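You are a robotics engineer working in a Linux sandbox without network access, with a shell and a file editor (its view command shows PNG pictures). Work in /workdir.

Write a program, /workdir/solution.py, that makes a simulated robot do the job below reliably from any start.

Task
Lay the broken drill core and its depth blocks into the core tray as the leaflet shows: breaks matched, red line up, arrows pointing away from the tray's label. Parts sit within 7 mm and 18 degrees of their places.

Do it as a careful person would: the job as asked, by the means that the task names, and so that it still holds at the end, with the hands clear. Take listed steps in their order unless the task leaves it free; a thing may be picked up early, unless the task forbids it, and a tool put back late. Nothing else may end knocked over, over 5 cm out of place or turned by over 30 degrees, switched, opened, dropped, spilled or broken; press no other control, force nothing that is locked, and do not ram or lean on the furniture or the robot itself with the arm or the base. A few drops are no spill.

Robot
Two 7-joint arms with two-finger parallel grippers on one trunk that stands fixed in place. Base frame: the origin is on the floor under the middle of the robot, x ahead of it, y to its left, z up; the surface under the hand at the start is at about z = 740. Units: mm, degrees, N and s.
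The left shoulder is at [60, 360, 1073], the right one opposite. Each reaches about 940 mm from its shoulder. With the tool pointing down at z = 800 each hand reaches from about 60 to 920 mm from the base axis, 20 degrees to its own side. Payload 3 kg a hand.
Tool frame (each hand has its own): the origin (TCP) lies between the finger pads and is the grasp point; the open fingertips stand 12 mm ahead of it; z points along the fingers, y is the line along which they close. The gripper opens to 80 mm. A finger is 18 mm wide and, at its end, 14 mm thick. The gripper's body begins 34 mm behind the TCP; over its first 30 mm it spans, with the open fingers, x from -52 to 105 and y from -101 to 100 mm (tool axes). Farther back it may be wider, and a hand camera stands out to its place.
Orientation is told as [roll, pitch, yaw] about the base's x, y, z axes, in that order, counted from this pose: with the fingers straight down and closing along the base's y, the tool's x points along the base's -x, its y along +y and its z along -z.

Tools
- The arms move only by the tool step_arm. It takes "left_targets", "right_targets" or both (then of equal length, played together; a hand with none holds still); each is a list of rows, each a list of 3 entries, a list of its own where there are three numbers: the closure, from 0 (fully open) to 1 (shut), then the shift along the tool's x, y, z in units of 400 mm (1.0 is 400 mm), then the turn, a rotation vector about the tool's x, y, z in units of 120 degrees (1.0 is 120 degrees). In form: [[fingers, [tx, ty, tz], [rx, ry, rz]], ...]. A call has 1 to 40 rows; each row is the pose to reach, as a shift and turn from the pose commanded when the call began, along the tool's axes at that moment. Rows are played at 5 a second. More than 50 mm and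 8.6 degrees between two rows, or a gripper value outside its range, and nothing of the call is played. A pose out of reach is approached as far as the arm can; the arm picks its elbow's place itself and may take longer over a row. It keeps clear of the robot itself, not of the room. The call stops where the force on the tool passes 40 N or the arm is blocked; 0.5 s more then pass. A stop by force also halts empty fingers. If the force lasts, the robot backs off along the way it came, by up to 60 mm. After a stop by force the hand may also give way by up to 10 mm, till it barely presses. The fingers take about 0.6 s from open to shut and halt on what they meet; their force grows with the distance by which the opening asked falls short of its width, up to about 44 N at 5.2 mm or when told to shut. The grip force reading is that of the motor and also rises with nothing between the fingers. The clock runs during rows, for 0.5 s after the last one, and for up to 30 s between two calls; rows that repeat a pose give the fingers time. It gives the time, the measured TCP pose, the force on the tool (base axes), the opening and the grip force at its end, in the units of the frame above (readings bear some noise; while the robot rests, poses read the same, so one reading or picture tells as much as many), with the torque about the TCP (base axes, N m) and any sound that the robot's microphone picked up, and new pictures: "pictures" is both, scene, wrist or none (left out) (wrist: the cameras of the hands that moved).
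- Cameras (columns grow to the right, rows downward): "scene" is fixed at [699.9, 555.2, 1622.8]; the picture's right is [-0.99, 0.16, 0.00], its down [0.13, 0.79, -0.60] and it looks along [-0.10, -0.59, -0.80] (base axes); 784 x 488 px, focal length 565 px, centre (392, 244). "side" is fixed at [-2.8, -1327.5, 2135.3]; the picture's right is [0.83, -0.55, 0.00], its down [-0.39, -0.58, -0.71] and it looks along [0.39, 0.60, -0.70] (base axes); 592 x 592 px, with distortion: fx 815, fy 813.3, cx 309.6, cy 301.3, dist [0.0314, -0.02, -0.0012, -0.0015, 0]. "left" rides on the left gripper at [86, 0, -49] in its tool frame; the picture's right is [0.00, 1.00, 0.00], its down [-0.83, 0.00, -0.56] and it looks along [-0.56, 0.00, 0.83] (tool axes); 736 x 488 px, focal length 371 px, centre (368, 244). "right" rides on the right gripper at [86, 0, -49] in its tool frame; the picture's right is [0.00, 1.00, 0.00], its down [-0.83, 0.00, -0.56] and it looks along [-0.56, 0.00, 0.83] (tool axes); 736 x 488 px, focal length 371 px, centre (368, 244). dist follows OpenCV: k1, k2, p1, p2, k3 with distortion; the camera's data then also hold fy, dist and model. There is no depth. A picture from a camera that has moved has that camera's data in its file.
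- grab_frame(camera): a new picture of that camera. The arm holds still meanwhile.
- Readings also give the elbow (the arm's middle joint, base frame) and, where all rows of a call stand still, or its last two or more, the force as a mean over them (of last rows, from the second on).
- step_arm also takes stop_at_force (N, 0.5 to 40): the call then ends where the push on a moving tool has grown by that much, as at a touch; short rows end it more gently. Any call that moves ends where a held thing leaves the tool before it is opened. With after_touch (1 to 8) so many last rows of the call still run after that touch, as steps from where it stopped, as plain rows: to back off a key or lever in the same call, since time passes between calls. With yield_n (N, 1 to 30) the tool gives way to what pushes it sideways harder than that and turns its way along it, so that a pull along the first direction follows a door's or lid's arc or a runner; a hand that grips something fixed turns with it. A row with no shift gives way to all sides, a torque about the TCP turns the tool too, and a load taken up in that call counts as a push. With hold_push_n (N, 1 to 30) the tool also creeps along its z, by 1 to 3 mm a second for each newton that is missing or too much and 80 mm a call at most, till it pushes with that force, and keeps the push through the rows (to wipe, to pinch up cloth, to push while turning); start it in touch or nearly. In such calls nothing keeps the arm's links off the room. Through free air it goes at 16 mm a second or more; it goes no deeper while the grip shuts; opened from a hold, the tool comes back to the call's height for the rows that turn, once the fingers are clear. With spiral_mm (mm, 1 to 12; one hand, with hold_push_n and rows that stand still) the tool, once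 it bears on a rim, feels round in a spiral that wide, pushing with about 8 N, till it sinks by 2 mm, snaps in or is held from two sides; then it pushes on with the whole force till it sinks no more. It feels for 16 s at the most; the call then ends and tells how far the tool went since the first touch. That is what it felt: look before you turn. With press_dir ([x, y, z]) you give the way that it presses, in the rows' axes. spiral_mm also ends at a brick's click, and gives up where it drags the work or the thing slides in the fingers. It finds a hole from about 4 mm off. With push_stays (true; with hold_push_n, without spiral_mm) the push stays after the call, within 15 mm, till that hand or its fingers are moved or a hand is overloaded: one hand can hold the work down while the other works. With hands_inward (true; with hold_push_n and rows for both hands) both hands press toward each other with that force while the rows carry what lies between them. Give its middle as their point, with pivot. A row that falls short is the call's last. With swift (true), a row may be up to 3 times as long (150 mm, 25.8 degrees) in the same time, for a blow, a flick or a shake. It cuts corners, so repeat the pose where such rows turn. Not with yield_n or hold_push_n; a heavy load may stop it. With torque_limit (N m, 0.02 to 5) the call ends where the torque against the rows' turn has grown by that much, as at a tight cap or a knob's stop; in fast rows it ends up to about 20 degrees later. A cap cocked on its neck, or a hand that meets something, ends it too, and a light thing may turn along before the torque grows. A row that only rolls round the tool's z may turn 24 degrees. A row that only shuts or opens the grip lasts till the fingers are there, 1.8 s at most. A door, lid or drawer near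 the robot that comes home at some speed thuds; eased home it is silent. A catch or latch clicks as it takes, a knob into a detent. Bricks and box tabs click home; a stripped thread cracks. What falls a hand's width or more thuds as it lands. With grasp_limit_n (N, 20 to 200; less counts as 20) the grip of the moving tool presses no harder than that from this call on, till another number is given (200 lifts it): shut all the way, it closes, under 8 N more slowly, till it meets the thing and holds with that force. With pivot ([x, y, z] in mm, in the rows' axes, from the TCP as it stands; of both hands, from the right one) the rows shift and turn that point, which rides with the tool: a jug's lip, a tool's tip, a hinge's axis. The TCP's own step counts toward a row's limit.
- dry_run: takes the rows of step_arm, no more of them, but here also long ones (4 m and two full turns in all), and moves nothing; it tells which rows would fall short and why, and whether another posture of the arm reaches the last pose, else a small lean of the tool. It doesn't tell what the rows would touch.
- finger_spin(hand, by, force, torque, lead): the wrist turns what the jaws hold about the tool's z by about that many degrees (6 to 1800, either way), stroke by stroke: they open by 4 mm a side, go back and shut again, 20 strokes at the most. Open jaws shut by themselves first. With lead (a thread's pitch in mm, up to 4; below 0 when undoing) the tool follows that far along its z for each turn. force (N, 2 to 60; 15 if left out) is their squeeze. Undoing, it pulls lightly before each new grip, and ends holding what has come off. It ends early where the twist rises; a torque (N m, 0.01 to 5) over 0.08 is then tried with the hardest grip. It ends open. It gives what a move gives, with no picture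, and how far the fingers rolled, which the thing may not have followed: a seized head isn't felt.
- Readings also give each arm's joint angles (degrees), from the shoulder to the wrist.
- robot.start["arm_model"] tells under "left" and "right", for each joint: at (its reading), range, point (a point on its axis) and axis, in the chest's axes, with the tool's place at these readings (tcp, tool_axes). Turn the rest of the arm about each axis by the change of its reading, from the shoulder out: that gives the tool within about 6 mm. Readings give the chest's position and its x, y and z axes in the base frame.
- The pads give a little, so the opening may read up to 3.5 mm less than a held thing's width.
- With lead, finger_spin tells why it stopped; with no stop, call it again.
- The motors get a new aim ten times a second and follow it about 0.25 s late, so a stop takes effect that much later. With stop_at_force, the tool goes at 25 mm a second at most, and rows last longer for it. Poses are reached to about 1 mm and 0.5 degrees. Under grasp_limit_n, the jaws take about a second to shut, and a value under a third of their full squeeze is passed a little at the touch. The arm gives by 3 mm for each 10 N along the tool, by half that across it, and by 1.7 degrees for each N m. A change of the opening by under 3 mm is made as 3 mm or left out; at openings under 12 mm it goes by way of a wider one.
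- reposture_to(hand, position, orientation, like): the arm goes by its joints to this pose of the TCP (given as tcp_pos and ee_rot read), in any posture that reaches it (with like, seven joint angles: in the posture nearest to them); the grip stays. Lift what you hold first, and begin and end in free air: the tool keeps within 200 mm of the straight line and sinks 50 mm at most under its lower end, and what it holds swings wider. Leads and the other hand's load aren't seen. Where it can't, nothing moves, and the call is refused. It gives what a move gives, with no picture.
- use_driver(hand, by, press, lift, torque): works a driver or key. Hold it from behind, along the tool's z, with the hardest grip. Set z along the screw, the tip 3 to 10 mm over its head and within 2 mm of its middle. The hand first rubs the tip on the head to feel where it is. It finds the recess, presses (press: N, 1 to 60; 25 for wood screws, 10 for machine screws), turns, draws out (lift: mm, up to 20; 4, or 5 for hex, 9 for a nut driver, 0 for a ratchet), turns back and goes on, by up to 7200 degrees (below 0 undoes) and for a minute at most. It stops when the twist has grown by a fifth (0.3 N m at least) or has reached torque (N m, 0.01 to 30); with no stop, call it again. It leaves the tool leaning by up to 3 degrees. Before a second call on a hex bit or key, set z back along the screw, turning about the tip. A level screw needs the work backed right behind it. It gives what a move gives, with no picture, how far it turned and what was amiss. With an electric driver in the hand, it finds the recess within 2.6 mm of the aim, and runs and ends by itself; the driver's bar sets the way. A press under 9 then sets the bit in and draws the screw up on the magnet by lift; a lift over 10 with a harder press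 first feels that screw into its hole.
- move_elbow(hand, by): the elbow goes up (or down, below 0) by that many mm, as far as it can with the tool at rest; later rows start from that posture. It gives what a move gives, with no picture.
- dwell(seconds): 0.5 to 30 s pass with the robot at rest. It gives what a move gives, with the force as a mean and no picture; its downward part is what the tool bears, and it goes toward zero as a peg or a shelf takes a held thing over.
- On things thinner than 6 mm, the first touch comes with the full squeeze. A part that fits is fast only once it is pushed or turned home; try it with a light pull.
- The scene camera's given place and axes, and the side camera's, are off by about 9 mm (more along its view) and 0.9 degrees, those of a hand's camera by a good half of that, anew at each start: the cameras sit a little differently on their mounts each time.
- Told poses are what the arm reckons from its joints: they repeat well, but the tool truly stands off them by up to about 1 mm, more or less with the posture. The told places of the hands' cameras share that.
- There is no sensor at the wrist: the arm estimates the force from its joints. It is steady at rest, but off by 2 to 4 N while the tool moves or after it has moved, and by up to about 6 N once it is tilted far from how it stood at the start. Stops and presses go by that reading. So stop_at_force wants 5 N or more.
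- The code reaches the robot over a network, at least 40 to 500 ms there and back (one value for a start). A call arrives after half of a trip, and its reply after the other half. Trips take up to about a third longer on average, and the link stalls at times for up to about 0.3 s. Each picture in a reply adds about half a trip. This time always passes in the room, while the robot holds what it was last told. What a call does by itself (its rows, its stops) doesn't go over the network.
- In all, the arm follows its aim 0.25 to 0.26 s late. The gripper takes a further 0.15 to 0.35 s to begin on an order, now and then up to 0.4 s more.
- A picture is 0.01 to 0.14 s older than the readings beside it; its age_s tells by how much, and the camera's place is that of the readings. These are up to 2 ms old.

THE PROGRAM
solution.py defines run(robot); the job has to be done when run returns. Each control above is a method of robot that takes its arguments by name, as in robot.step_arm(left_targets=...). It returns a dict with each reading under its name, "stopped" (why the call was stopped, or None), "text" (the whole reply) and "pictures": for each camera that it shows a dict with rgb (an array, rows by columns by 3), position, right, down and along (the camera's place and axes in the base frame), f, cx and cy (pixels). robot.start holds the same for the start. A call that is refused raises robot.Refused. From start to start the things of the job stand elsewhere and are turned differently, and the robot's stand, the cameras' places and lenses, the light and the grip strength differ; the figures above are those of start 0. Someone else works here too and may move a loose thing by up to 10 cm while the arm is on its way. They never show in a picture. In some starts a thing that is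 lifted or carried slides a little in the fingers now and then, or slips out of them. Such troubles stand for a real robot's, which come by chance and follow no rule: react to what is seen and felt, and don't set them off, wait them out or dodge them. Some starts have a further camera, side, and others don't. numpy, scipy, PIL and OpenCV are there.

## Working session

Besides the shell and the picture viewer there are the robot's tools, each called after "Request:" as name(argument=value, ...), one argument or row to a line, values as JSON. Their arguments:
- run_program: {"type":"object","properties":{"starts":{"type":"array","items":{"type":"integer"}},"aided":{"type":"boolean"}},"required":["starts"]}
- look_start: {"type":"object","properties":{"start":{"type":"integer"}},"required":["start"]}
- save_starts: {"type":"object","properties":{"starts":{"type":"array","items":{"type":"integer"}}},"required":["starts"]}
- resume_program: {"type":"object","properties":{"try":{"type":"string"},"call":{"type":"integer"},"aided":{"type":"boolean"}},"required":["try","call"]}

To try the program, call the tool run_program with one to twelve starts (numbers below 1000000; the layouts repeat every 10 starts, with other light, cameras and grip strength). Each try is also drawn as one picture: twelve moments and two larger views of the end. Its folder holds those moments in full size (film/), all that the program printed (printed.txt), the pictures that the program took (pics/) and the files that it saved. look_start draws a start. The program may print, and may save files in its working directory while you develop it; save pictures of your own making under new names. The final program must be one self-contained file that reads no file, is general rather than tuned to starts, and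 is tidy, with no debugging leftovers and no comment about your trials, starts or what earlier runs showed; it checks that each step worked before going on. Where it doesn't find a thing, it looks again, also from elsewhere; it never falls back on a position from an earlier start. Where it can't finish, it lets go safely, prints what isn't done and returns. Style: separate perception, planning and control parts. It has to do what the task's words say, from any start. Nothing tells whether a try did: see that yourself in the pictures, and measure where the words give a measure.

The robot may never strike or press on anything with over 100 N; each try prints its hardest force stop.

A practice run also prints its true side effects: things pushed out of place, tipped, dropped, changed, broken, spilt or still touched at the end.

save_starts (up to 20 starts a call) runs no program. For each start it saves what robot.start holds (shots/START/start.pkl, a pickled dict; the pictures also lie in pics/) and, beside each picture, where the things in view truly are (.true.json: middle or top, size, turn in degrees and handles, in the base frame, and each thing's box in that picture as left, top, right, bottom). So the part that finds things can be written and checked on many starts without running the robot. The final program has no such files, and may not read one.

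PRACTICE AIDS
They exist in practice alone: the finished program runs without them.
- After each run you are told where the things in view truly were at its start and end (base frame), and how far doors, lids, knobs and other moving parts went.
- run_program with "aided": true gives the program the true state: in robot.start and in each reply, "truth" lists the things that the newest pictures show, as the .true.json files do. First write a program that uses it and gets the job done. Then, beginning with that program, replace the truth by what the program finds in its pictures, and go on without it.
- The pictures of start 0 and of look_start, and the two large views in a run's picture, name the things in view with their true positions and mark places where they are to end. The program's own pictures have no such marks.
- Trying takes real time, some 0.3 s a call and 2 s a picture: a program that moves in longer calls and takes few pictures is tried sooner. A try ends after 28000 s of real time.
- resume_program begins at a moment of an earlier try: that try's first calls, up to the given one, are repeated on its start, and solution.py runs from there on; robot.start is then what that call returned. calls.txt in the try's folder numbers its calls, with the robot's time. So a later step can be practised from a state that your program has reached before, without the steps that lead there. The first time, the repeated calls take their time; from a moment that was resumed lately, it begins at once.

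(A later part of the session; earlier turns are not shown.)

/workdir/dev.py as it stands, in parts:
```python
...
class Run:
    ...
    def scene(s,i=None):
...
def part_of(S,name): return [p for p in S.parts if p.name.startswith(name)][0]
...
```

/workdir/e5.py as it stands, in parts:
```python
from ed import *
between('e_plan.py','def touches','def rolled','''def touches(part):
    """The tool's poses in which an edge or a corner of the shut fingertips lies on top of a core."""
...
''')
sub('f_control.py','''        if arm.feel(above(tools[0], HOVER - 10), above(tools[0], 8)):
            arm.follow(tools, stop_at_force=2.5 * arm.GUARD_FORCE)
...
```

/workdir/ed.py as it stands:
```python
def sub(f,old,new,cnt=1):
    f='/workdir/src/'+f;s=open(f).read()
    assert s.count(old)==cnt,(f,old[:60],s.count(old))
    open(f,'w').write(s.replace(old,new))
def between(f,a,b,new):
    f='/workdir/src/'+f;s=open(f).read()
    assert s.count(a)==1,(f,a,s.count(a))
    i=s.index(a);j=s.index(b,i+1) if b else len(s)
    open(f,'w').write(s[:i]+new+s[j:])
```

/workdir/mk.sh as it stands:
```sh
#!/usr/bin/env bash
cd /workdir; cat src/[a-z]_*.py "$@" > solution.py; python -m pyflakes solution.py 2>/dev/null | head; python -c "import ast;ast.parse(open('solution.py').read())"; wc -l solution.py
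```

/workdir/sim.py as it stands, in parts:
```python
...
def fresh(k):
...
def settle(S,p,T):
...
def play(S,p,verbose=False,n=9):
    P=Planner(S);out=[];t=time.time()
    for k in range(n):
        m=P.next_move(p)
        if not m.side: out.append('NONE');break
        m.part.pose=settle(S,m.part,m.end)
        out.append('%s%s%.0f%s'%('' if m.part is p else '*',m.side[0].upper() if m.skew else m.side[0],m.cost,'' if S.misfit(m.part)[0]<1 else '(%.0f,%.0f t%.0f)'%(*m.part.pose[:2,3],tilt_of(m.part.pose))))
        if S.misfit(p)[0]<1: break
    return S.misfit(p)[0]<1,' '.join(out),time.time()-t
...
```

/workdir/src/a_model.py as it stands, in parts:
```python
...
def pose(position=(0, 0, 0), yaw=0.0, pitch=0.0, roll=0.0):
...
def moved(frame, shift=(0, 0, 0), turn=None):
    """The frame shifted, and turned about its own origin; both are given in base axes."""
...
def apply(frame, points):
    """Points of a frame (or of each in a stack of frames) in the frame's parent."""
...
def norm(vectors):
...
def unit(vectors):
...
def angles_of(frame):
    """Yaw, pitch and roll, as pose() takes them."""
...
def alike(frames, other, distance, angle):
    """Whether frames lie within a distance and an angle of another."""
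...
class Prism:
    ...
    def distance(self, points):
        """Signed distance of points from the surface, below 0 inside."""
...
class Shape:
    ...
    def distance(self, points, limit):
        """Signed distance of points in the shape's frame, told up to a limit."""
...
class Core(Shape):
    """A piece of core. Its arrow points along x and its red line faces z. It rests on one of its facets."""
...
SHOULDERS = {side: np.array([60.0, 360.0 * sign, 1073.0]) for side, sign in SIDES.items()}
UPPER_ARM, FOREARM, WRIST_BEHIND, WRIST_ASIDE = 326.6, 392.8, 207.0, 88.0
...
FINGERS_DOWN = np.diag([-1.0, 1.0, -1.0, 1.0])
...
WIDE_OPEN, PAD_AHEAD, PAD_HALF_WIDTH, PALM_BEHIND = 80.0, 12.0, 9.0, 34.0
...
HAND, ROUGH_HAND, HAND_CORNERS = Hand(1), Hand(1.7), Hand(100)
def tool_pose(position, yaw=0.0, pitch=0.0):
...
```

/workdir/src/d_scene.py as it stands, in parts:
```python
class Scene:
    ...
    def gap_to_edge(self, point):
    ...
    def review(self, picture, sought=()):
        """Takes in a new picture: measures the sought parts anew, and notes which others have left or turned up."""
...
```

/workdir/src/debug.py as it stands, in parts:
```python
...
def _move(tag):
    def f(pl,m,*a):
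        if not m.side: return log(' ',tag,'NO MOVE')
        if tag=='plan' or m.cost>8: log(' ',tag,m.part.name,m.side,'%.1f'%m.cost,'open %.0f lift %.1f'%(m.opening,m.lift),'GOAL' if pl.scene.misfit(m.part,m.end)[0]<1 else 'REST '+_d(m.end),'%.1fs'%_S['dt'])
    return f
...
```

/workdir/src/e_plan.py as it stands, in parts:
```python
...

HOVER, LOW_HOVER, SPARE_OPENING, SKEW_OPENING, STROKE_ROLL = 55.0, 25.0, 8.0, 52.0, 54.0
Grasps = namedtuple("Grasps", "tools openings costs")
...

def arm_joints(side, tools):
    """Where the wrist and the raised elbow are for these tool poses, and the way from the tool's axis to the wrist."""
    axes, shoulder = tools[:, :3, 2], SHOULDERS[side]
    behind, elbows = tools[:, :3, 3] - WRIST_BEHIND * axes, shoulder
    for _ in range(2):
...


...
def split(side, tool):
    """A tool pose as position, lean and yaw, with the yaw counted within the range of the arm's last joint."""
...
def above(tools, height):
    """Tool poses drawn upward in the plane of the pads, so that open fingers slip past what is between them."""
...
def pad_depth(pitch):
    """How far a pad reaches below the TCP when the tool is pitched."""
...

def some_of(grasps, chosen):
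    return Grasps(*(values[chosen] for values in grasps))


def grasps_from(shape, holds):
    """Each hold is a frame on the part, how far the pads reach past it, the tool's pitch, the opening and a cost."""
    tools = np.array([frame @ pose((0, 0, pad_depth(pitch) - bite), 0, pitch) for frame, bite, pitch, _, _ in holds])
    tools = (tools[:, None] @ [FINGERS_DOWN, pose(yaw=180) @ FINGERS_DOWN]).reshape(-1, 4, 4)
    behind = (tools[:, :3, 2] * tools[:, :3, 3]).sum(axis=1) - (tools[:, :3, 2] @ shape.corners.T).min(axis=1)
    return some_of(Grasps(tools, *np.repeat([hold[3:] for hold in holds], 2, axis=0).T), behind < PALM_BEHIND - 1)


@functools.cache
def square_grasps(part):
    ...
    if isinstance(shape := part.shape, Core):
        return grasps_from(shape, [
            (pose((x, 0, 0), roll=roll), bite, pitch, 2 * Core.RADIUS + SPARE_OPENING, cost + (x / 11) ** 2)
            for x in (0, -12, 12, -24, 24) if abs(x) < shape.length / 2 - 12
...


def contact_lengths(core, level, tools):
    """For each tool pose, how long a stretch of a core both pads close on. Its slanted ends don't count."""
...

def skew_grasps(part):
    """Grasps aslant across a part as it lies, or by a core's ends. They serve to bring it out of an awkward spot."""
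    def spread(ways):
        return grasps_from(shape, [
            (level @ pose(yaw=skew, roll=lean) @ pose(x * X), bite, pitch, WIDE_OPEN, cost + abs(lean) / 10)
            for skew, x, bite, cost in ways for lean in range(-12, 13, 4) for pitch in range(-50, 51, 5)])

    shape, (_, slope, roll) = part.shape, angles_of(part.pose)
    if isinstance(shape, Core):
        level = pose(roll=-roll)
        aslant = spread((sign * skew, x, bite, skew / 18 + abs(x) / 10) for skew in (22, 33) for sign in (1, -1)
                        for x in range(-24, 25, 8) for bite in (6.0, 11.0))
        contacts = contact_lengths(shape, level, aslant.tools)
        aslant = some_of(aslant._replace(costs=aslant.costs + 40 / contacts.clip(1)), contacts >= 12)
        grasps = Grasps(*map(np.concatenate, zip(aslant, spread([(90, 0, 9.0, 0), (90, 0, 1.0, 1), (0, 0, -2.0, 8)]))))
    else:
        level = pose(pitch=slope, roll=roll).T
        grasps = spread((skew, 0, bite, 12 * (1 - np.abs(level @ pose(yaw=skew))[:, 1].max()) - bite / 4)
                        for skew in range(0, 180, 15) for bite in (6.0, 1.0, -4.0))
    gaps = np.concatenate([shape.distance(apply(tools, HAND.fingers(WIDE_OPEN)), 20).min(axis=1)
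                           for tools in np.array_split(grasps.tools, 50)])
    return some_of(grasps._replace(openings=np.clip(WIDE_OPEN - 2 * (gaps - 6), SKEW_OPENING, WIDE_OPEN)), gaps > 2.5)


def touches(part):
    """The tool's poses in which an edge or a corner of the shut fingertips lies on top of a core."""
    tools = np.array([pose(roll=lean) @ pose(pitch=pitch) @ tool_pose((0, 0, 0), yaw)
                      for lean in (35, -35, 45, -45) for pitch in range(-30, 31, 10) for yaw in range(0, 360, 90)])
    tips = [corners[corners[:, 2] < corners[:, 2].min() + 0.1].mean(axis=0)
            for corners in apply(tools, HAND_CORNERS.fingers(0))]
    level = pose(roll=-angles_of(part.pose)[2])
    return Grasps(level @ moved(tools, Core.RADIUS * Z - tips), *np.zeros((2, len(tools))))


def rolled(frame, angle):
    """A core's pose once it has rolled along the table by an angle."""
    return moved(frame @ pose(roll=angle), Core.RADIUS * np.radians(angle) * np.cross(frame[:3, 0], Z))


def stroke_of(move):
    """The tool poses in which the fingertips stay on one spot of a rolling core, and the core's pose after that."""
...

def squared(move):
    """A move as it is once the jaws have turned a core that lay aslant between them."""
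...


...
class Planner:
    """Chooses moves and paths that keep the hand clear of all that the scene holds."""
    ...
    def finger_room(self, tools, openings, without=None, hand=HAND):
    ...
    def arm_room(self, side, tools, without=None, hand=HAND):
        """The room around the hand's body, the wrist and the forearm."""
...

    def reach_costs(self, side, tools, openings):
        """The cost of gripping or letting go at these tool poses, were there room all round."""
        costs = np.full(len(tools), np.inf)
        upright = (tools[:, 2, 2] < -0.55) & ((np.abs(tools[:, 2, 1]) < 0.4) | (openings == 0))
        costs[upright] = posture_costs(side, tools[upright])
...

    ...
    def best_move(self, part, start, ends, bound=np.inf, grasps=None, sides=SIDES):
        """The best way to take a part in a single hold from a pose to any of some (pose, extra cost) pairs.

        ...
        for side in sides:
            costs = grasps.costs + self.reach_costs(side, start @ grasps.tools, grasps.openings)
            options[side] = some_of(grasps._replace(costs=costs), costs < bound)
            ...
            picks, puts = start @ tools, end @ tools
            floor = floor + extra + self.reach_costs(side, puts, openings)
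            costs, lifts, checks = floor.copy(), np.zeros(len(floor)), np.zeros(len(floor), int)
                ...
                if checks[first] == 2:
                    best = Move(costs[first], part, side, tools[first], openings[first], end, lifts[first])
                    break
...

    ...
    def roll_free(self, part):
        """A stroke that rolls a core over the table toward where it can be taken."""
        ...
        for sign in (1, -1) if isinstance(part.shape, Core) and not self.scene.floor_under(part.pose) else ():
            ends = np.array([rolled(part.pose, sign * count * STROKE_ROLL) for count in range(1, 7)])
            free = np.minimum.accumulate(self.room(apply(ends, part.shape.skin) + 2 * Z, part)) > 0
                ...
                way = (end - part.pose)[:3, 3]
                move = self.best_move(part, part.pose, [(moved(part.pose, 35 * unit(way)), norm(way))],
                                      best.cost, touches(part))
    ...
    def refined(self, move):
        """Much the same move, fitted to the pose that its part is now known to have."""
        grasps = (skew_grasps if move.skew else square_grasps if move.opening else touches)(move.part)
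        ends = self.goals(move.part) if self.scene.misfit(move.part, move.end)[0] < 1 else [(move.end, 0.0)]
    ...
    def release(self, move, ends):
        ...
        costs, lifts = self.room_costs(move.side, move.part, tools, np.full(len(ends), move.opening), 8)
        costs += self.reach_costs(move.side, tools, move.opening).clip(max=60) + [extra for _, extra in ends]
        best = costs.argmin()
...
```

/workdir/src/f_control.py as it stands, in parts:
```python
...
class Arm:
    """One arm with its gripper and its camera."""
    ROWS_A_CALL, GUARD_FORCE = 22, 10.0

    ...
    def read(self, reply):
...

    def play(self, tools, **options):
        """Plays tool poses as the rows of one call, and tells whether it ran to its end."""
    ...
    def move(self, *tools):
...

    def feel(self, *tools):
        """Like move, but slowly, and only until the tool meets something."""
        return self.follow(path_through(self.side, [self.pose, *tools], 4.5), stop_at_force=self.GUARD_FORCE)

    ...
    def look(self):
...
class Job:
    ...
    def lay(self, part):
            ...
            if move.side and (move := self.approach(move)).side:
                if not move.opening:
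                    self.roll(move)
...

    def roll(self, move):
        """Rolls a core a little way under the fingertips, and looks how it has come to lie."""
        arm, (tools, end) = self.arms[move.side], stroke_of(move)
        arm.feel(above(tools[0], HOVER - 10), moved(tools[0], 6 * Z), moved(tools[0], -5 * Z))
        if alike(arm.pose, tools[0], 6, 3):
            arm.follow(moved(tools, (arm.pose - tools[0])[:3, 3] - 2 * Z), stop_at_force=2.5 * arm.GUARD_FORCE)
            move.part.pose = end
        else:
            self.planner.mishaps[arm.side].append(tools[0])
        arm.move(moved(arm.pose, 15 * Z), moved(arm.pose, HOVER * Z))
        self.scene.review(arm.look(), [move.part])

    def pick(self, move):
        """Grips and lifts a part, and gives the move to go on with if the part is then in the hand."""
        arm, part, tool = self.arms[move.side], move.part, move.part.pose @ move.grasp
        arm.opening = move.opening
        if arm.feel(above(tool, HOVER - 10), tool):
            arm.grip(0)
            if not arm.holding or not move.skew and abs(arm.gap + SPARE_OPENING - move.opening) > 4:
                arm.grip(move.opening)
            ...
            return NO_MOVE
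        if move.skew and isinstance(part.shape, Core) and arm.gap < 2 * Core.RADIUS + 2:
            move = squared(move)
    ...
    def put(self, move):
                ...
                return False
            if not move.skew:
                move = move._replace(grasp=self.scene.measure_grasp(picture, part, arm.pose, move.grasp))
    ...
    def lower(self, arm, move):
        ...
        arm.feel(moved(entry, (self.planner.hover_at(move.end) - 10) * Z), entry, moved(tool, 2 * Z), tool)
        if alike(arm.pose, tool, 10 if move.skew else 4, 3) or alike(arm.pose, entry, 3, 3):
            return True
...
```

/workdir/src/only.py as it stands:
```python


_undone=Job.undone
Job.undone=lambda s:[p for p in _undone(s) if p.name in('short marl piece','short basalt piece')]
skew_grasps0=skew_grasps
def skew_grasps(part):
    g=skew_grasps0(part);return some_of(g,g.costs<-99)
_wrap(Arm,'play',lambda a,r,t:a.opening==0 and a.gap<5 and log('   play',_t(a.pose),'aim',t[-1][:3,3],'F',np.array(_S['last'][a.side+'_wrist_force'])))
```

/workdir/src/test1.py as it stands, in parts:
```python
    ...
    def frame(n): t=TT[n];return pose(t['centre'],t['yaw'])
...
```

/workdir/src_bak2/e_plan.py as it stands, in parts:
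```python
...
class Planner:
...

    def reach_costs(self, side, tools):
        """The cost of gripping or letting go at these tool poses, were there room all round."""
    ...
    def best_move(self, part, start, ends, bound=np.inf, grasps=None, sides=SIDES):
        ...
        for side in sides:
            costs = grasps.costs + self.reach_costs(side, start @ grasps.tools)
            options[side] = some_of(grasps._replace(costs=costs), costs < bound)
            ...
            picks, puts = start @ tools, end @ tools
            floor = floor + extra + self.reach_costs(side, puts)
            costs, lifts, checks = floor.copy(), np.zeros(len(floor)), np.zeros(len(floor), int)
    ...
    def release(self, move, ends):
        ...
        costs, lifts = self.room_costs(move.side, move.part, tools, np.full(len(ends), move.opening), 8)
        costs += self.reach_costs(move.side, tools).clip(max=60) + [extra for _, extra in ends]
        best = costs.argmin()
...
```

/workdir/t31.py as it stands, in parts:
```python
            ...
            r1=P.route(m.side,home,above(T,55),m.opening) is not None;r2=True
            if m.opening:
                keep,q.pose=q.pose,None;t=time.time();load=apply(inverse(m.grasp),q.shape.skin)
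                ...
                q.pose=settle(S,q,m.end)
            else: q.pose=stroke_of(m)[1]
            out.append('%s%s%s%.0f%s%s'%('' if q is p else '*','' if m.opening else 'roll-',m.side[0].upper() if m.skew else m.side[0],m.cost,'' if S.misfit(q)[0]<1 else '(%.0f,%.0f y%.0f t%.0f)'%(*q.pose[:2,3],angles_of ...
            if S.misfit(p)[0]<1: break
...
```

View /workdir/v/a.png

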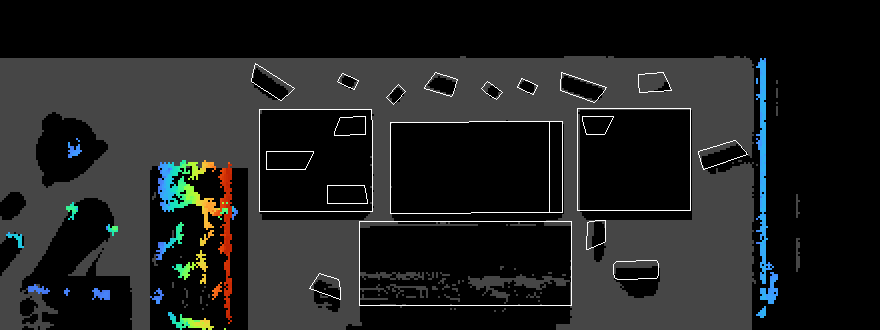

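```bash
cd /workdir && cat > e6.py <<'E'
from ed import *
between('e_plan.py','HOVER, LOW_HOVER','def arm_joints','''HOVER, LOW_HOVER, SPARE_OPENING, SKEW_OPENING, STROKE = 55.0, 25.0, 8.0, 52.0, 34.0

# Poses of the tool in a part's frame. kind is the function that lists them.
Grasps = namedtuple("Grasps", "kind tools openings costs")

# One hold of a part, which is let go at end, raised by lift; or one stroke that rolls it toward end.
Move = namedtuple("Move", "cost part side kind grasp opening end lift", defaults=[None] * 7)
NO_MOVE = Move(np.inf)


''')
between('e_plan.py','def some_of','@functools.cache','''def some_of(grasps, chosen):
    return Grasps(grasps.kind, *(values[chosen] for values in grasps[1:]))


def grasps_from(kind, shape, holds):
    """Each hold is a frame on the part, how far the pads reach past it, the tool's pitch, the opening and a cost."""
    tools = np.array([frame @ pose((0, 0, pad_depth(pitch) - bite), 0, pitch) for frame, bite, pitch, _, _ in holds])
    tools = (tools[:, None] @ [FINGERS_DOWN, pose(yaw=180) @ FINGERS_DOWN]).reshape(-1, 4, 4)
    behind = (tools[:, :3, 2] * tools[:, :3, 3]).sum(axis=1) - (tools[:, :3, 2] @ shape.corners.T).min(axis=1)
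    return some_of(Grasps(kind, tools, *np.repeat([hold[3:] for hold in holds], 2, axis=0).T), behind < PALM_BEHIND - 1)


''')
sub('e_plan.py','''        return grasps_from(shape, [
            (pose((x, 0, 0)''','''        return grasps_from(square_grasps, shape, [
            (pose((x, 0, 0)''')
sub('e_plan.py','''    return grasps_from(shape, [
        (pose(z * Z''','''    return grasps_from(square_grasps, shape, [
        (pose(z * Z''')
between('e_plan.py','def skew_grasps','def squared','''def skew_grasps(part):
    """Grasps aslant across a part as it lies, or by a core's ends. They serve to bring it out of an awkward spot."""
    shape, (_, slope, roll) = part.shape, angles_of(part.pose)
    if isinstance(shape, Core):
        level = pose(roll=-roll)
        ways = [(90, 0, 9.0, 0), (90, 0, 1.0, 1), (0, 0, -2.0, 8)]
        ways += [(skew, x, bite, abs(skew) / 18 + abs(x) / 10)
                 for skew in (22, -22, 33, -33) for x in range(-24, 25, 8) for bite in (6.0, 11.0)]
    else:
        level = pose(pitch=slope, roll=roll).T
        ways = [(skew, 0, bite, 12 * (1 - np.abs(level @ pose(yaw=skew))[:, 1].max()) - bite / 4)
                for skew in range(0, 180, 15) for bite in (6.0, 1.0, -4.0)]
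    _, tools, _, costs = grasps_from(skew_grasps, shape, [
        (level @ pose(yaw=skew, roll=lean) @ pose(x * X), bite, pitch, WIDE_OPEN, cost + abs(lean) / 10)
        for skew, x, bite, cost in ways for lean in range(-12, 13, 4) for pitch in range(-50, 51, 5)])
    if isinstance(shape, Core):
        aslant = np.abs(tools[:, 0, 1] * norm(tools[:, 1:3, 1])) > 0.28
        contacts = contact_lengths(shape, level, tools[aslant])
        costs[aslant] += np.where(contacts >= 12, 40 / contacts.clip(1), np.inf)
    gaps = np.concatenate([shape.distance(apply(some, HAND.fingers(WIDE_OPEN)), 20).min(axis=1)
                           for some in np.array_split(tools, 40)])
    openings = np.clip(WIDE_OPEN - 2 * (gaps - 6), SKEW_OPENING, WIDE_OPEN)
    return some_of(Grasps(skew_grasps, tools, openings, costs), gaps > 2.5)


def touches(part):
    """The tool's poses in which one fingertip of the open hand lies on top of a core."""
    tools = np.array([pose(yaw=yaw, roll=lean) @ tool_pose((0, 0, 0), 0, pitch)
                      for yaw in range(0, 360, 15) for lean in (18, 12, -12, -18) for pitch in range(-40, 41, 10)] * 2)
    fingers = np.concatenate(np.split(apply(tools[:len(tools) // 2], HAND_CORNERS.fingers(WIDE_OPEN)), 2, axis=1))
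    tips = [corners[corners[:, 2] < corners[:, 2].min() + 0.1].mean(axis=0) for corners in fingers]
    tools = pose(roll=-angles_of(part.pose)[2]) @ moved(tools, Core.RADIUS * Z - tips)
    return Grasps(touches, tools, np.full(len(tools), WIDE_OPEN), np.zeros(len(tools)))


def rolled(frame, distance):
    """A core's pose once it has rolled along the table, toward its right if the distance is above 0."""
    return moved(frame @ pose(roll=np.degrees(distance / Core.RADIUS)), distance * np.cross(frame[:3, 0], Z))


''')
sub('e_plan.py','''    def reach_costs(self, side, tools, openings):''','''    def reach_costs(self, side, tools):''')
sub('e_plan.py','''((np.abs(tools[:, 2, 1]) < 0.4) | (openings == 0))''','''(np.abs(tools[:, 2, 1]) < 0.4)''')
sub('e_plan.py','''self.reach_costs(side, start @ grasps.tools, grasps.openings)''','''self.reach_costs(side, start @ grasps.tools)''')
sub('e_plan.py','''self.reach_costs(side, puts, openings)''','''self.reach_costs(side, puts)''')
sub('e_plan.py','''self.reach_costs(move.side, tools, move.opening)''','''self.reach_costs(move.side, tools)''')
sub('e_plan.py','''Move(costs[first], part, side, tools[first]''','''Move(costs[first], part, side, grasps.kind, tools[first]''')
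sub('e_plan.py','''sign * count * STROKE_ROLL)''','''sign * count * STROKE / 2)''')
sub('e_plan.py','''moved(part.pose, 35 * unit(way))''','''moved(part.pose, 0.75 * STROKE * unit(way))''')
sub('e_plan.py','''(skew_grasps if move.skew else square_grasps if move.opening else touches)(move.part)''','''move.kind(move.part)''')
sub('f_control.py','''                if not move.opening:''','''                if move.kind is touches:''')
between('f_control.py','    def roll(self','    def pick','''    def roll(self, move):
        """Rolls a core a little way under a fingertip, and looks how it has come to lie."""
        arm, part = self.arms[move.side], move.part
        right = np.cross(part.pose[:3, 0], Z)
        stroke = STROKE * np.sign(right @ (move.end - part.pose)[:3, 3])
        tool = moved(part.pose @ move.grasp, -stroke / 4 * right)
        arm.feel(above(tool, HOVER - 10), moved(tool, 6 * Z), moved(tool, -4 * Z))
        if alike(arm.pose, tool, 6, 3):
            arm.feel(moved(arm.pose, -3 * Z), moved(arm.pose, stroke * right - 3 * Z), force=25.0)
            part.pose = rolled(part.pose, stroke / 2)
        else:
            self.planner.mishaps[arm.side].append(tool)
        arm.move(above(arm.pose, 15), above(arm.pose, HOVER))
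        self.scene.review(arm.look(), [part])

''')
sub('f_control.py','''    def feel(self, *tools):''','''    def feel(self, *tools, force=10.0):''')
sub('f_control.py','''stop_at_force=self.GUARD_FORCE)''','''stop_at_force=force)''')
sub('f_control.py','''    ROWS_A_CALL, GUARD_FORCE = 22, 10.0''','''    ROWS_A_CALL = 22''')
sub('f_control.py','''or not move.skew and abs''','''or move.kind is square_grasps and abs''')
sub('f_control.py','''if move.skew and isinstance''','''if move.kind is skew_grasps and isinstance''')
sub('f_control.py','''            if not move.skew:''','''            if move.kind is square_grasps:''')
sub('f_control.py','''10 if move.skew else 4''','''4 if move.kind is square_grasps else 10''')
sub('debug.py',''''%.1f'%m.cost,'open''',''''%.1f'%m.cost,m.kind.__name__[:5],'open''')
E
python e6.py; sed -i 's/if m.skew else/if m.kind is skew_grasps else/' sim.py t31.py; sed -i "s/if m.opening:/if m.kind is not touches:/; s/'' if m.opening else 'roll-'/'' if m.kind is not touches else 'roll-'/; s/else: q.pose=stroke_of(m)\[1\]/else: q.pose=after_roll(m);print(split(m.side,T),UPPER_ARM+FOREARM-norm(arm_joints(m.side,T[None])[0]-SHOULDERS[m.side]),P.arm_room(m.side,T[None],q))/" t31.py
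python - <<'E'
s=open('/workdir/sim.py').read()
s=s.replace("def play(","def after_roll(m): return rolled(m.part.pose,17*np.sign(np.cross(m.part.pose[:3,0],Z)@(m.end-m.part.pose)[:3,3]))\ndef play(")
s=s.replace("m.part.pose=settle(S,m.part,m.end)","m.part.pose=after_roll(m) if m.kind is touches else settle(S,m.part,m.end)\n        if m.kind is touches: out.append('roll')")
open('/workdir/sim.py','w').write(s)
s=open('/workdir/lg.sh').read().replace("([\\d.]+) open","([\\d.]+) \\w* ?open");open('/workdir/lg.sh','w').write(s)
E
python t31.py 9; ./mk.sh src/debug.py src/only.py
```

```text
layout 9
1908 solution.pyTraceback (most recent call last):
  File "/workdir/t31.py", line 8, in <module>
    m=P.next_move(p)
  File "/workdir/src/e_plan.py", line 366, in next_move
    return next((move for move in moves() if move.side), NO_MOVE)
  File "/workdir/src/e_plan.py", line 366, in <genexpr>
    return next((move for move in moves() if move.side), NO_MOVE)
                                  ~~~~~^^
  File "/workdir/src/e_plan.py", line 357, in moves
    if self.can_take(part, part.pose):
       ~~~~~~~~~~~~~^^^^^^^^^^^^^^^^^
  File "/workdir/src/e_plan.py", line 344, in can_take
    return bool(self.best_move(part, frame, [(frame, 0.0)], 30, grasps).side)
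                ~~~~~~~~~~~~~~^^^^^^^^^^^^^^^^^^^^^^^^^^^^^^^^^^^^^^^^^
  File "/workdir/src/e_plan.py", line 245, in best_move
    tools, openings, floor = some_of(options[side], options[side].costs + extra < best.cost)
    ^^^^^^^^^^^^^^^^^^^^^^
ValueError: too many values to unpack (expected 3)
```

```bash
cd /workdir && sed -i 's/            tools, openings, floor = some_of/            kind, tools, openings, floor = some_of/; s/side, grasps.kind, tools\[first\]/side, kind, tools[first]/' src/e_plan.py; python t31.py 9; ./mk.sh src/debug.py src/only.py
```

```text
layout 9
   short sandstone piece r13
   short marl piece NONE
   long basalt piece l68(540,248 y0 t54) l26(540,248 y0 t18) l2
   8s route max 0.2s; steps 371 strip 71; min room [[10.0, 11.0, 13.0], [15.0, 15.0, 16.0]]; unreachable []
1908 solution.py
```

```bash
cd /workdir && cat > t29.py <<'E'
from sim import *
S=fresh(9);p=part_of(S,'short marl');P=Planner(S)
G=touches(p);T=p.pose@G.tools;out=[]
par=np.array([(y,l,pi) for y in range(0, 360, 15) for l in (18, 12, -12, -18) for pi in range(-40, 41, 10)]*2)
for d in (-8,25):
  U=moved(T,d*np.cross(p.pose[:3,0],Z))
  out+=[P.reach_costs('right',U),UPPER_ARM+FOREARM-norm(arm_joints('right',U)[0]-SHOULDERS['right']),P.arm_room('right',U,p),P.arm_room('right',above(U,55),p),P.finger_room(U,G.openings,p)]
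out=np.column_stack([par]+out);ok=(out[:,3]<99)&(out[:,[5,6,10,11]].min(1)>-20)
o=out[ok];print(o[np.argsort(-o[:,4])[:22]].round())
print([(P.best_move(p,e,[(e,0.)],60).cost) for e in [rolled(p.pose,17*k) for k in range(1,7)]])
print(S.gap_to_edge(rolled(p.pose,34)[:3,3]),P.roll_free(p).cost)
E
python t29.py
```

```text
[[150. -18. -40.   3.  21. -16.  -3. -14.   3.  49.  -9.  15. -21.]
 [165. -18. -40.   3.  20.  -5.  13.   3.   3.  48.  -8.  16.  -8.]
 [255. -18.  40.   3.  19.  -8.  10.   7.   3.  48. -12.   4.   7.]
 [ 75.  18. -40.   3.  19.  -8.  10.   7.   3.  48. -12.   4.   7.]
 [150. -12. -40.   3.  18. -11.  -2. -14.   3.  47.  -8.  13. -25.]
 [255. -12.  40.   3.  17. -16.  -0.  16.   3.  46. -17.  -5.  16.]
 [ 75.  12. -40.   3.  17. -16.  -0.  16.   3.  46. -17.  -5.  16.]
 [ 60.  18. -30.   2.  16.  -5.   9.   7.   2.  45. -12.   4.   7.]
 [240. -18.  30.   2.  16.  -5.   9.   7.   2.  45. -12.   4.   7.]
 [165. -18. -30.   2.  15.  -3.  -1.   2.   2.  45.  -3.  16.  -9.]
 [165. -12. -40.   4.  13.   0.  15.   2.   3.  42.   0.  16.  -8.]
 [345.  12.  40.   4.  13. -20.  -4.   2.   3.  42. -12.  16.  -8.]
 [225. -18.  30.   3.  13.  -8.  -1.   7.   2.  42. -16.   1.   7.]
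 [ 90.  12. -40.   4.  11.  -1.  11.  16.   3.  41. -10.   7.  16.]
 [270. -12.  40.   4.  11.  -1.  11.  16.   3.  41. -10.   7.  16.]
 [ 75.  18. -30.   4.  11.   3.  16.   7.   2.  41.  -6.  10.   7.]
 [255. -18.  30.   4.  11.   3.  16.   7.   2.  41.  -6.  10.   7.]
 [ 90.  18. -40.   5.  11.  -5.  16.   7.   3.  41.  -5.  16.   7.]
 [270. -18.  40.   5.  11.   6.  16.   7.   3.  41.  -4.  16.   7.]
 [ 60.  12. -30.   4.   9. -12.  -1.  16.   2.  38. -19.  -4.  16.]
 [240. -12.  30.   4.   9. -12.  -1.  16.   2.  38. -19.  -4.  16.]
 [180. -18. -30.   4.   9.  13.  16.   7.   2.  39.  -9.  16.   7.]]
[inf, np.float64(7.569713043812998), np.float64(7.6207797153842805), np.float64(9.006729779779464), np.float64(5.4881612642840185), np.float64(4.013993806227599)]
117.565673828125 inf
```

```bash
cd /workdir && cat > e7.py <<'E'
from ed import *
between('e_plan.py','def touches','def rolled','''def touches(part):
    """The tool's poses in which one fingertip of the open hand lies on top of a core."""
    tools, costs = [], []
    for yaw, lean, pitch in itertools.product(range(0, 360, 15), (18, 12, -12, -18), range(-40, 41, 10)):
        tool = pose(yaw=yaw, roll=lean) @ tool_pose((0, 0, 0), 0, pitch)
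        for finger in np.split(apply(tool, HAND_CORNERS.fingers(WIDE_OPEN)), 2):
            tip = finger[finger[:, 2] < finger[:, 2].min() + 0.1].mean(axis=0)
            for x in (0, 8, -8, 15, -15):
                tools.append(moved(tool, (x, 0, Core.RADIUS) - tip))
                costs.append((x / 10) ** 2)
    return Grasps(touches, pose(roll=-angles_of(part.pose)[2]) @ tools, np.full(len(tools), WIDE_OPEN), np.array(costs))


''')
E
python e7.py; python t31.py 9; ./mk.sh src/debug.py src/only.py
```

```text
layout 9
   short sandstone piece r13
[ 919.07 -384.37  777.28   -3.86  -26.38  128.15] [14.84] [14.81]
   short marl piece roll-r38(935,-340 y-109 t54) R51(580,96 y180 t54) l27(560,440 y90 t18) l1
   long basalt piece l68(540,248 y0 t54) l26(540,248 y0 t18) l2
   12s route max 0.6s; steps 511 strip 98; min room [[10.0, 11.0, 11.0], [10.0, 15.0, 15.0]]; unreachable []
1911 solution.py
```

Request:
run_program(
  starts=[9,1,5,19],
  aided=true,
)

```text
start 9: the program ran to its end; ended at 493 s after 187 calls; force stops 0; side effects: none; picture: runs/017_start9/film.png
truly, at the start (base frame, mm): yellow depth block middle [543.0, -304.0, 760.0], turned -26.0 degrees; short laterite piece middle [632.0, -300.0, 766.0], turned -90.0 degrees; long laterite piece middle [557.0, 163.0, 758.0], turned -108.0 degrees; short sandstone piece middle [632.0, 195.0, 766.0], turned 90.0 degrees; long sandstone piece middle [700.0, -419.0, 766.0], turned -90.0 degrees; green depth block middle [553.0, 55.0, 760.0], turned -25.0 degrees; long marl piece middle [687.0, 446.0, 758.0], turned 108.0 degrees; short marl piece middle [951.0, -344.0, 758.0], turned -109.0 degrees; long limestone piece middle [547.0, -460.0, 758.0], turned -123.0 degrees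; short limestone piece middle [545.0, 309.0, 758.0], turned -86.0 degrees; red depth block middle [569.0, -207.0, 760.0], turned 47.0 degrees; short basalt piece middle [547.0, -118.0, 758.0], turned -107.0 degrees; long basalt piece middle [921.0, 272.0, 758.0], turned -88.0 degrees; short granite piece middle [850.0, 193.0, 758.0], turned 178.0 degrees; long granite piece middle [768.0, -305.0, 766.0], turned -90.0 degrees; white depth block middle [561.0, -16.0, 760.0], turned -38.0 degrees
truly, at the end (base frame, mm): yellow depth block middle [543.0, -304.0, 760.0], turned -26.0 degrees; short laterite piece middle [632.0, -300.0, 766.0], turned -90.0 degrees; long laterite piece middle [557.0, 163.0, 758.0], turned -108.0 degrees; short sandstone piece middle [632.0, 195.0, 766.0], turned 90.0 degrees; long sandstone piece middle [700.0, -419.0, 766.0], turned -90.0 degrees; green depth block middle [553.0, 55.0, 760.0], turned -25.0 degrees; long marl piece middle [687.0, 446.0, 758.0], turned 108.0 degrees; short marl piece middle [714.0, -40.0, 763.0], turned -90.0 degrees; long limestone piece middle [547.0, -460.0, 758.0], turned -123.0 degrees; short limestone piece middle [545.0, 309.0, 758.0], turned -86.0 degrees; red depth block middle [569.0, -207.0, 760.0], turned 47.0 degrees; short basalt piece middle [656.0, 42.0, 763.0], turned -90.0 degrees; long basalt piece middle [921.0, 272.0, 758.0], turned -88.0 degrees; short granite piece middle [850.0, 193.0, 758.0], turned 178.0 degrees; long granite piece middle [768.0, -305.0, 766.0], turned -90.0 degrees; white depth block middle [561.0, -16.0, 760.0], turned -38.0 degrees

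start 1: the program ran to its end; ended at 321 s after 132 calls; force stops 0; side effects: none; picture: runs/017_start1/film.png
truly, at the start (base frame, mm): yellow depth block middle [581.0, -92.0, 760.0], turned -27.0 degrees; short laterite piece middle [682.0, -300.0, 766.0], turned -90.0 degrees; long laterite piece middle [905.0, 194.0, 758.0], turned 165.0 degrees; short sandstone piece middle [919.0, 297.0, 758.0], turned 98.0 degrees; long sandstone piece middle [588.0, -395.0, 758.0], turned 87.0 degrees; green depth block middle [600.0, 8.0, 760.0], turned -39.0 degrees; long marl piece middle [692.0, 319.0, 766.0], turned -90.0 degrees; short marl piece middle [818.0, -439.0, 766.0], turned -90.0 degrees; long limestone piece middle [618.0, -528.0, 758.0], turned -16.0 degrees; short limestone piece middle [605.0, 266.0, 758.0], turned -61.0 degrees; red depth block middle [593.0, -254.0, 760.0], turned 81.0 degrees; short basalt piece middle [926.0, -366.0, 758.0], turned 81.0 degrees; long basalt piece middle [760.0, 203.0, 766.0], turned -90.0 degrees; short granite piece middle [689.0, 435.0, 758.0], turned -160.0 degrees; long granite piece middle [818.0, -306.0, 766.0], turned -90.0 degrees; white depth block middle [601.0, 103.0, 760.0], turned -24.0 degrees
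truly, at the end (base frame, mm): yellow depth block middle [581.0, -92.0, 760.0], turned -27.0 degrees; short laterite piece middle [682.0, -300.0, 766.0], turned -90.0 degrees; long laterite piece middle [905.0, 194.0, 758.0], turned 165.0 degrees; short sandstone piece middle [919.0, 297.0, 758.0], turned 98.0 degrees; long sandstone piece middle [588.0, -395.0, 758.0], turned 87.0 degrees; green depth block middle [600.0, 8.0, 760.0], turned -39.0 degrees; long marl piece middle [692.0, 319.0, 766.0], turned -90.0 degrees; short marl piece middle [764.0, -41.0, 763.0], turned -90.0 degrees; long limestone piece middle [618.0, -528.0, 758.0], turned -16.0 degrees; short limestone piece middle [605.0, 266.0, 758.0], turned -61.0 degrees; red depth block middle [593.0, -254.0, 760.0], turned 81.0 degrees; short basalt piece middle [706.0, 43.0, 763.0], turned -90.0 degrees; long basalt piece middle [760.0, 203.0, 766.0], turned -90.0 degrees; short granite piece middle [689.0, 435.0, 758.0], turned -160.0 degrees; long granite piece middle [818.0, -306.0, 766.0], turned -90.0 degrees; white depth block middle [601.0, 103.0, 760.0], turned -24.0 degrees

start 5: the program ran to its end; ended at 308 s after 117 calls; force stops 0; side effects: none; picture: runs/017_start5/film.png
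truly, at the start (base frame, mm): yellow depth block middle [566.0, -201.0, 760.0], turned -7.0 degrees; short laterite piece middle [581.0, -748.0, 758.0], turned -174.0 degrees; long laterite piece middle [895.0, 81.0, 758.0], turned 19.0 degrees; short sandstone piece middle [557.0, -74.0, 758.0], turned 178.0 degrees; long sandstone piece middle [700.0, -619.0, 766.0], turned -90.0 degrees; green depth block middle [570.0, -151.0, 760.0], turned 103.0 degrees; long marl piece middle [632.0, 121.0, 766.0], turned -90.0 degrees; short marl piece middle [892.0, -640.0, 758.0], turned 95.0 degrees; long limestone piece middle [632.0, -626.0, 766.0], turned 90.0 degrees; short limestone piece middle [900.0, 192.0, 758.0], turned 58.0 degrees; red depth block middle [562.0, -656.0, 760.0], turned -104.0 degrees; short basalt piece middle [700.0, -497.0, 766.0], turned -90.0 degrees; long basalt piece middle [570.0, 162.0, 758.0], turned 65.0 degrees; short granite piece middle [652.0, 250.0, 758.0], turned 33.0 degrees; long granite piece middle [555.0, -531.0, 758.0], turned 121.0 degrees; white depth block middle [559.0, 79.0, 760.0], turned -66.0 degrees
truly, at the end (base frame, mm): yellow depth block middle [566.0, -201.0, 760.0], turned -7.0 degrees; short laterite piece middle [581.0, -748.0, 758.0], turned -174.0 degrees; long laterite piece middle [895.0, 81.0, 758.0], turned 19.0 degrees; short sandstone piece middle [557.0, -74.0, 758.0], turned 178.0 degrees; long sandstone piece middle [700.0, -619.0, 766.0], turned -90.0 degrees; green depth block middle [570.0, -151.0, 760.0], turned 103.0 degrees; long marl piece middle [632.0, 121.0, 766.0], turned -90.0 degrees; short marl piece middle [715.0, -240.0, 763.0], turned -90.0 degrees; long limestone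 piece middle [632.0, -626.0, 766.0], turned 90.0 degrees; short limestone piece middle [900.0, 192.0, 758.0], turned 58.0 degrees; red depth block middle [562.0, -656.0, 760.0], turned -104.0 degrees; short basalt piece middle [657.0, -158.0, 763.0], turned -91.0 degrees; long basalt piece middle [570.0, 162.0, 758.0], turned 65.0 degrees; short granite piece middle [652.0, 250.0, 758.0], turned 33.0 degrees; long granite piece middle [555.0, -531.0, 758.0], turned 121.0 degrees; white depth block middle [559.0, 79.0, 760.0], turned -66.0 degrees

start 19: the program ran to its end; ended at 256 s after 115 calls; force stops 0; side effects: none; picture: runs/017_start19/film.png
truly, at the start (base frame, mm): yellow depth block middle [543.0, -304.0, 760.0], turned -26.0 degrees; short laterite piece middle [632.0, -300.0, 766.0], turned -90.0 degrees; long laterite piece middle [557.0, 162.0, 758.0], turned -108.0 degrees; short sandstone piece middle [632.0, 195.0, 766.0], turned 90.0 degrees; long sandstone piece middle [700.0, -420.0, 766.0], turned -90.0 degrees; green depth block middle [553.0, 55.0, 760.0], turned -25.0 degrees; long marl piece middle [687.0, 446.0, 758.0], turned 108.0 degrees; short marl piece middle [951.0, -344.0, 758.0], turned -109.0 degrees; long limestone piece middle [546.0, -460.0, 758.0], turned -123.0 degrees; short limestone piece middle [545.0, 309.0, 758.0], turned -86.0 degrees; red depth block middle [569.0, -208.0, 760.0], turned 47.0 degrees; short basalt piece middle [547.0, -118.0, 758.0], turned -107.0 degrees; long basalt piece middle [921.0, 272.0, 758.0], turned -88.0 degrees; short granite piece middle [850.0, 192.0, 758.0], turned 178.0 degrees; long granite piece middle [768.0, -306.0, 766.0], turned -90.0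 degrees; white depth block middle [561.0, -16.0, 760.0], turned -38.0 degrees
truly, at the end (base frame, mm): yellow depth block middle [543.0, -304.0, 760.0], turned -26.0 degrees; short laterite piece middle [632.0, -300.0, 766.0], turned -90.0 degrees; long laterite piece middle [557.0, 162.0, 758.0], turned -108.0 degrees; short sandstone piece middle [632.0, 195.0, 766.0], turned 90.0 degrees; long sandstone piece middle [700.0, -420.0, 766.0], turned -90.0 degrees; green depth block middle [553.0, 55.0, 760.0], turned -25.0 degrees; long marl piece middle [687.0, 446.0, 758.0], turned 108.0 degrees; short marl piece middle [715.0, -41.0, 763.0], turned -90.0 degrees; long limestone piece middle [546.0, -460.0, 758.0], turned -123.0 degrees; short limestone piece middle [545.0, 309.0, 758.0], turned -86.0 degrees; red depth block middle [569.0, -208.0, 760.0], turned 47.0 degrees; short basalt piece middle [657.0, 43.0, 763.0], turned -89.0 degrees; long basalt piece middle [921.0, 272.0, 758.0], turned -88.0 degrees; short granite piece middle [850.0, 192.0, 758.0], turned 178.0 degrees; long granite piece middle [768.0, -306.0, 766.0], turned -90.0 degrees; white depth block middle [561.0, -16.0, 760.0], turned -38.0 degrees
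```

```bash
cd /workdir && ./lg.sh 017 | cut -c1-175
```

```text
== 017_start1
 51 94 survey True [765. -59.4 740.5][-90. 0. 0.] 2 racks, leaflet [ 0. 108.8 -0.1] missing ['short marl'] 235s
 54 129 FOUND short marl [ 818. -440.6 766.5][-89.7 0. -0.4] ERR [0. 0.2 0.5] 0
 54 129 plan short marl right 15.5 squar open 44 lift 0.0 REST [ 608. -176. 758.5][ 0. -0. 0.] 3.2s
 78 188 plan short basalt right 20.2 touch open 80 lift 0.0 REST [ 899.8 -364.3 758.5][80.9 0. -2.9] 1.4s
 87 210 short right [ 882.8 -406.9 829. ] yaw 152 tilt 23 lean -12 aim [ 883.4 -407.6 833.1] yaw 152 tilt 23 lean -13
 88 210 plan short basalt right 30.6 squar open 44 lift 0.0 REST [ 604. -176. 758.5][135. -0. -18.] 1.4s
119 286 INSPECT
132 321 END real 404s cpu 107s 308 MB worst seen [520.3 176.6] true tilt 1
== 017_start19
 50 83 survey True [715.2 -59.9 740.3][-90. -0. 0.] 2 racks, leaflet [ -0. 108.8 -0.1] missing ['short marl'] 222s
 53 120 FOUND short marl [ 950.5 -345.9 758.3][-108.6 0. -1.2] ERR [ 0. -0.3 0.3] 0
 53 120 plan short marl right 38.1 touch open 80 lift 0.0 REST [ 926.3 -337.8 758.3][-108.6 0. -1.2] 1.6s
 61 139 short right [ 866.1 -364.2 822.1] yaw 98 tilt 21 lean -18 aim [ 867.3 -363.7 826.2] yaw 98 tilt 21 lean -19
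 62 139 plan short marl right 36.4 squar open 44 lift 0.0 REST [ 564. -568. 758.3][135. -0. 18.] 0.5s
 64 142 refined short marl right 10.8 squar open 44 lift 0.0 REST [ 564. -568. 758.3][135. -0. 18.] 0.0s
101 223 INSPECT
115 256 END real 351s cpu 100s 296 MB worst seen [517.8 179.7] true tilt 90
== 017_start5
 55 112 survey True [ 715.4 -260. 740.1][-90.1 -0. 0.1] 2 racks, leaflet [ -0.1 108.8 -0.1] missing [] 243s
 55 112 plan short marl right 19.0 touch open 80 lift 0.0 REST [ 866.1 -641.5 758.1][94.9 0. 0.9] 1.2s
 58 149 plan short marl right 32.5 squar open 44 lift 1.4 REST [ 556. -288. 758.1][-135. -0. -18.] 0.8s
 60 154 measure short marl [ 873. -620. 758.1][100.4 -0. 167. ] ERR [ 1.3 -5.7 0.1] -1 tilt 108 scores [0.5 0. 6. 4.8 5.4]
 60 154 plan short marl right 154.8 squar open 44 lift 0.0 REST [ 556. -340. 758.1][ 0. -0. -162.] 1.8s
 62 159 measure short marl [ 873. -619.7 758.1][100.2 -0. 164.5] ERR [ 1.3 -5.4 0.1] -1 tilt 108 scores [5.6 5.6 5. 5.5 5.5 4.9]
 72 183 measure short marl [ 554.6 -340.5 758.1][-179.3 0. 173.6] ERR [-3.6 -0.4 0.1] -0 tilt 72 scores [4.5 4.6 4.1 5.2 4.4 4.6]
 72 183 plan short marl right 137.8 squar open 44 lift 0.0 REST [ 556. -340. 758.1][180. -0. 144.] 11.2s
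 74 197 plan short marl right 42.6 squar open 44 lift 0.0 REST [ 556. -340. 758.1][180. -0. -36.] 3.9s
110 290 INSPECT
117 307 END real 413s cpu 118s 299 MB worst seen [620.6 180. ] true tilt 25
== 017_start9
 54 113 survey True [715. -59.6 739.8][-89.9 0. 0. ] 2 racks, leaflet [ 0.1 108.8 -0.1] missing [] 247s
 54 113 plan short marl right 21.2 touch open 80 lift 0.0 REST [ 926.5 -336.8 757.8][-108.8 0. 0.2] 1.1s
 61 161 measure short marl [ 921.9 -325.4 757.8][-134.8 0. 142. ] ERR [ 1.1 -0.2 -0.2] 0 tilt 54 scores [0.4 0. 4.9 4.8 4.3]
 61 161 plan short marl right 133.4 squar open 44 lift 0.0 REST [ 564. -568. 757.8][135. -0. 126.] 1.6s
 61 161 route False 0.6s [ 881.4 -389.3 821.9] yaw 125 tilt 26 lean -18 -> [ 911.4 -331.9 822.5] yaw -132 tilt 50 lean 3
 63 172 plan short marl right 138.4 squar open 44 lift 0.0 REST [ 564. -568. 757.8][135. -0. 126.] 1.4s
 65 179 plan short marl right 58.7 squar open 44 lift 0.0 REST [ 564. -568. 757.8][135. -0. 36.] 1.6s
 67 183 refined short marl right 16.7 squar open 44 lift 0.0 REST [ 564. -568. 757.8][135. -0. 36.] 0.0s
 74 210 ! None ['right hand out of reach, approached as far as the arm can: row 16 (row 16: joint 2, 7 at its end (1 is at the shoulder); short by 11.0 mm and 1.0 degrees
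 75 212 short right [ 606.7 -580.8 884.8] yaw 119 tilt 51 lean -14 aim [ 553.9 -561.1 792.4] yaw 119 tilt 51 lean -14
 77 215 ! None ['right hand out of reach, approached as far as the arm can: row 6 (row 6: joint 2, 7 at its end (1 is at the shoulder); short by 19.0 mm and 1.0 degrees)'
 78 217 short right [ 614.1 -583.5 858.9] yaw 120 tilt 50 lean -13 aim [ 554.2 -561. 793.1] yaw 121 tilt 50 lean -13
 79 217 release short marl right 9.6 squar open 44 lift 0.0 REST [ 564. -568. 757.8][135. -0. 36.] 0.0s
 79 217 release short marl right 25.1 squar open 44 lift 0.0 REST [ 564. -568. 757.8][180. -0. 36.] 0.1s
 88 244 INSPECT
103 286 plan short marl right 18.8 squar open 44 lift 1.4 REST [ 564. -568. 757.8][180. -0. 0.] 1.2s
110 302 tray False [714.5 -59.5 739.8][-90. 0. 0.]
119 321 ! stopped in row 4 (right hand): the held thing left the tool; the commanded pose is now the []
119 321 play [ 562.7 -568.1 789.6] yaw -0 tilt 0 lean 0 aim [ 563.2 -568. 789.2] F [ 0.7 0.4 -0.8]
120 323 play [ 562.8 -568.1 789.6] yaw -0 tilt 0 lean 0 aim [ 562.7 -568.1 789.6] F [ 0.8 0.4 -0.9]
122 326 FOUND short marl [ 556.2 -601.2 757.8][ 179.6 -0. -158.4] ERR [-4. -0.2 -0.2] 1 tilt 108
122 326 plan short marl right 123.8 squar open 44 lift 0.0 REST [ 564. -568. 757.8][ 135. -0. -126.] 3.1s
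124 333 plan short marl right 79.1 squar open 44 lift 0.0 REST [ 564. -568. 757.8][135. -0. -72.] 2.3s
136 360 plan short marl right 43.2 squar open 44 lift 0.0 REST [ 564. -568. 757.8][135. -0. -36.] 1.7s
175 457 INSPECT
187 493 END real 546s cpu 124s 303 MB worst seen [517.7 179.9] true tilt 90
```

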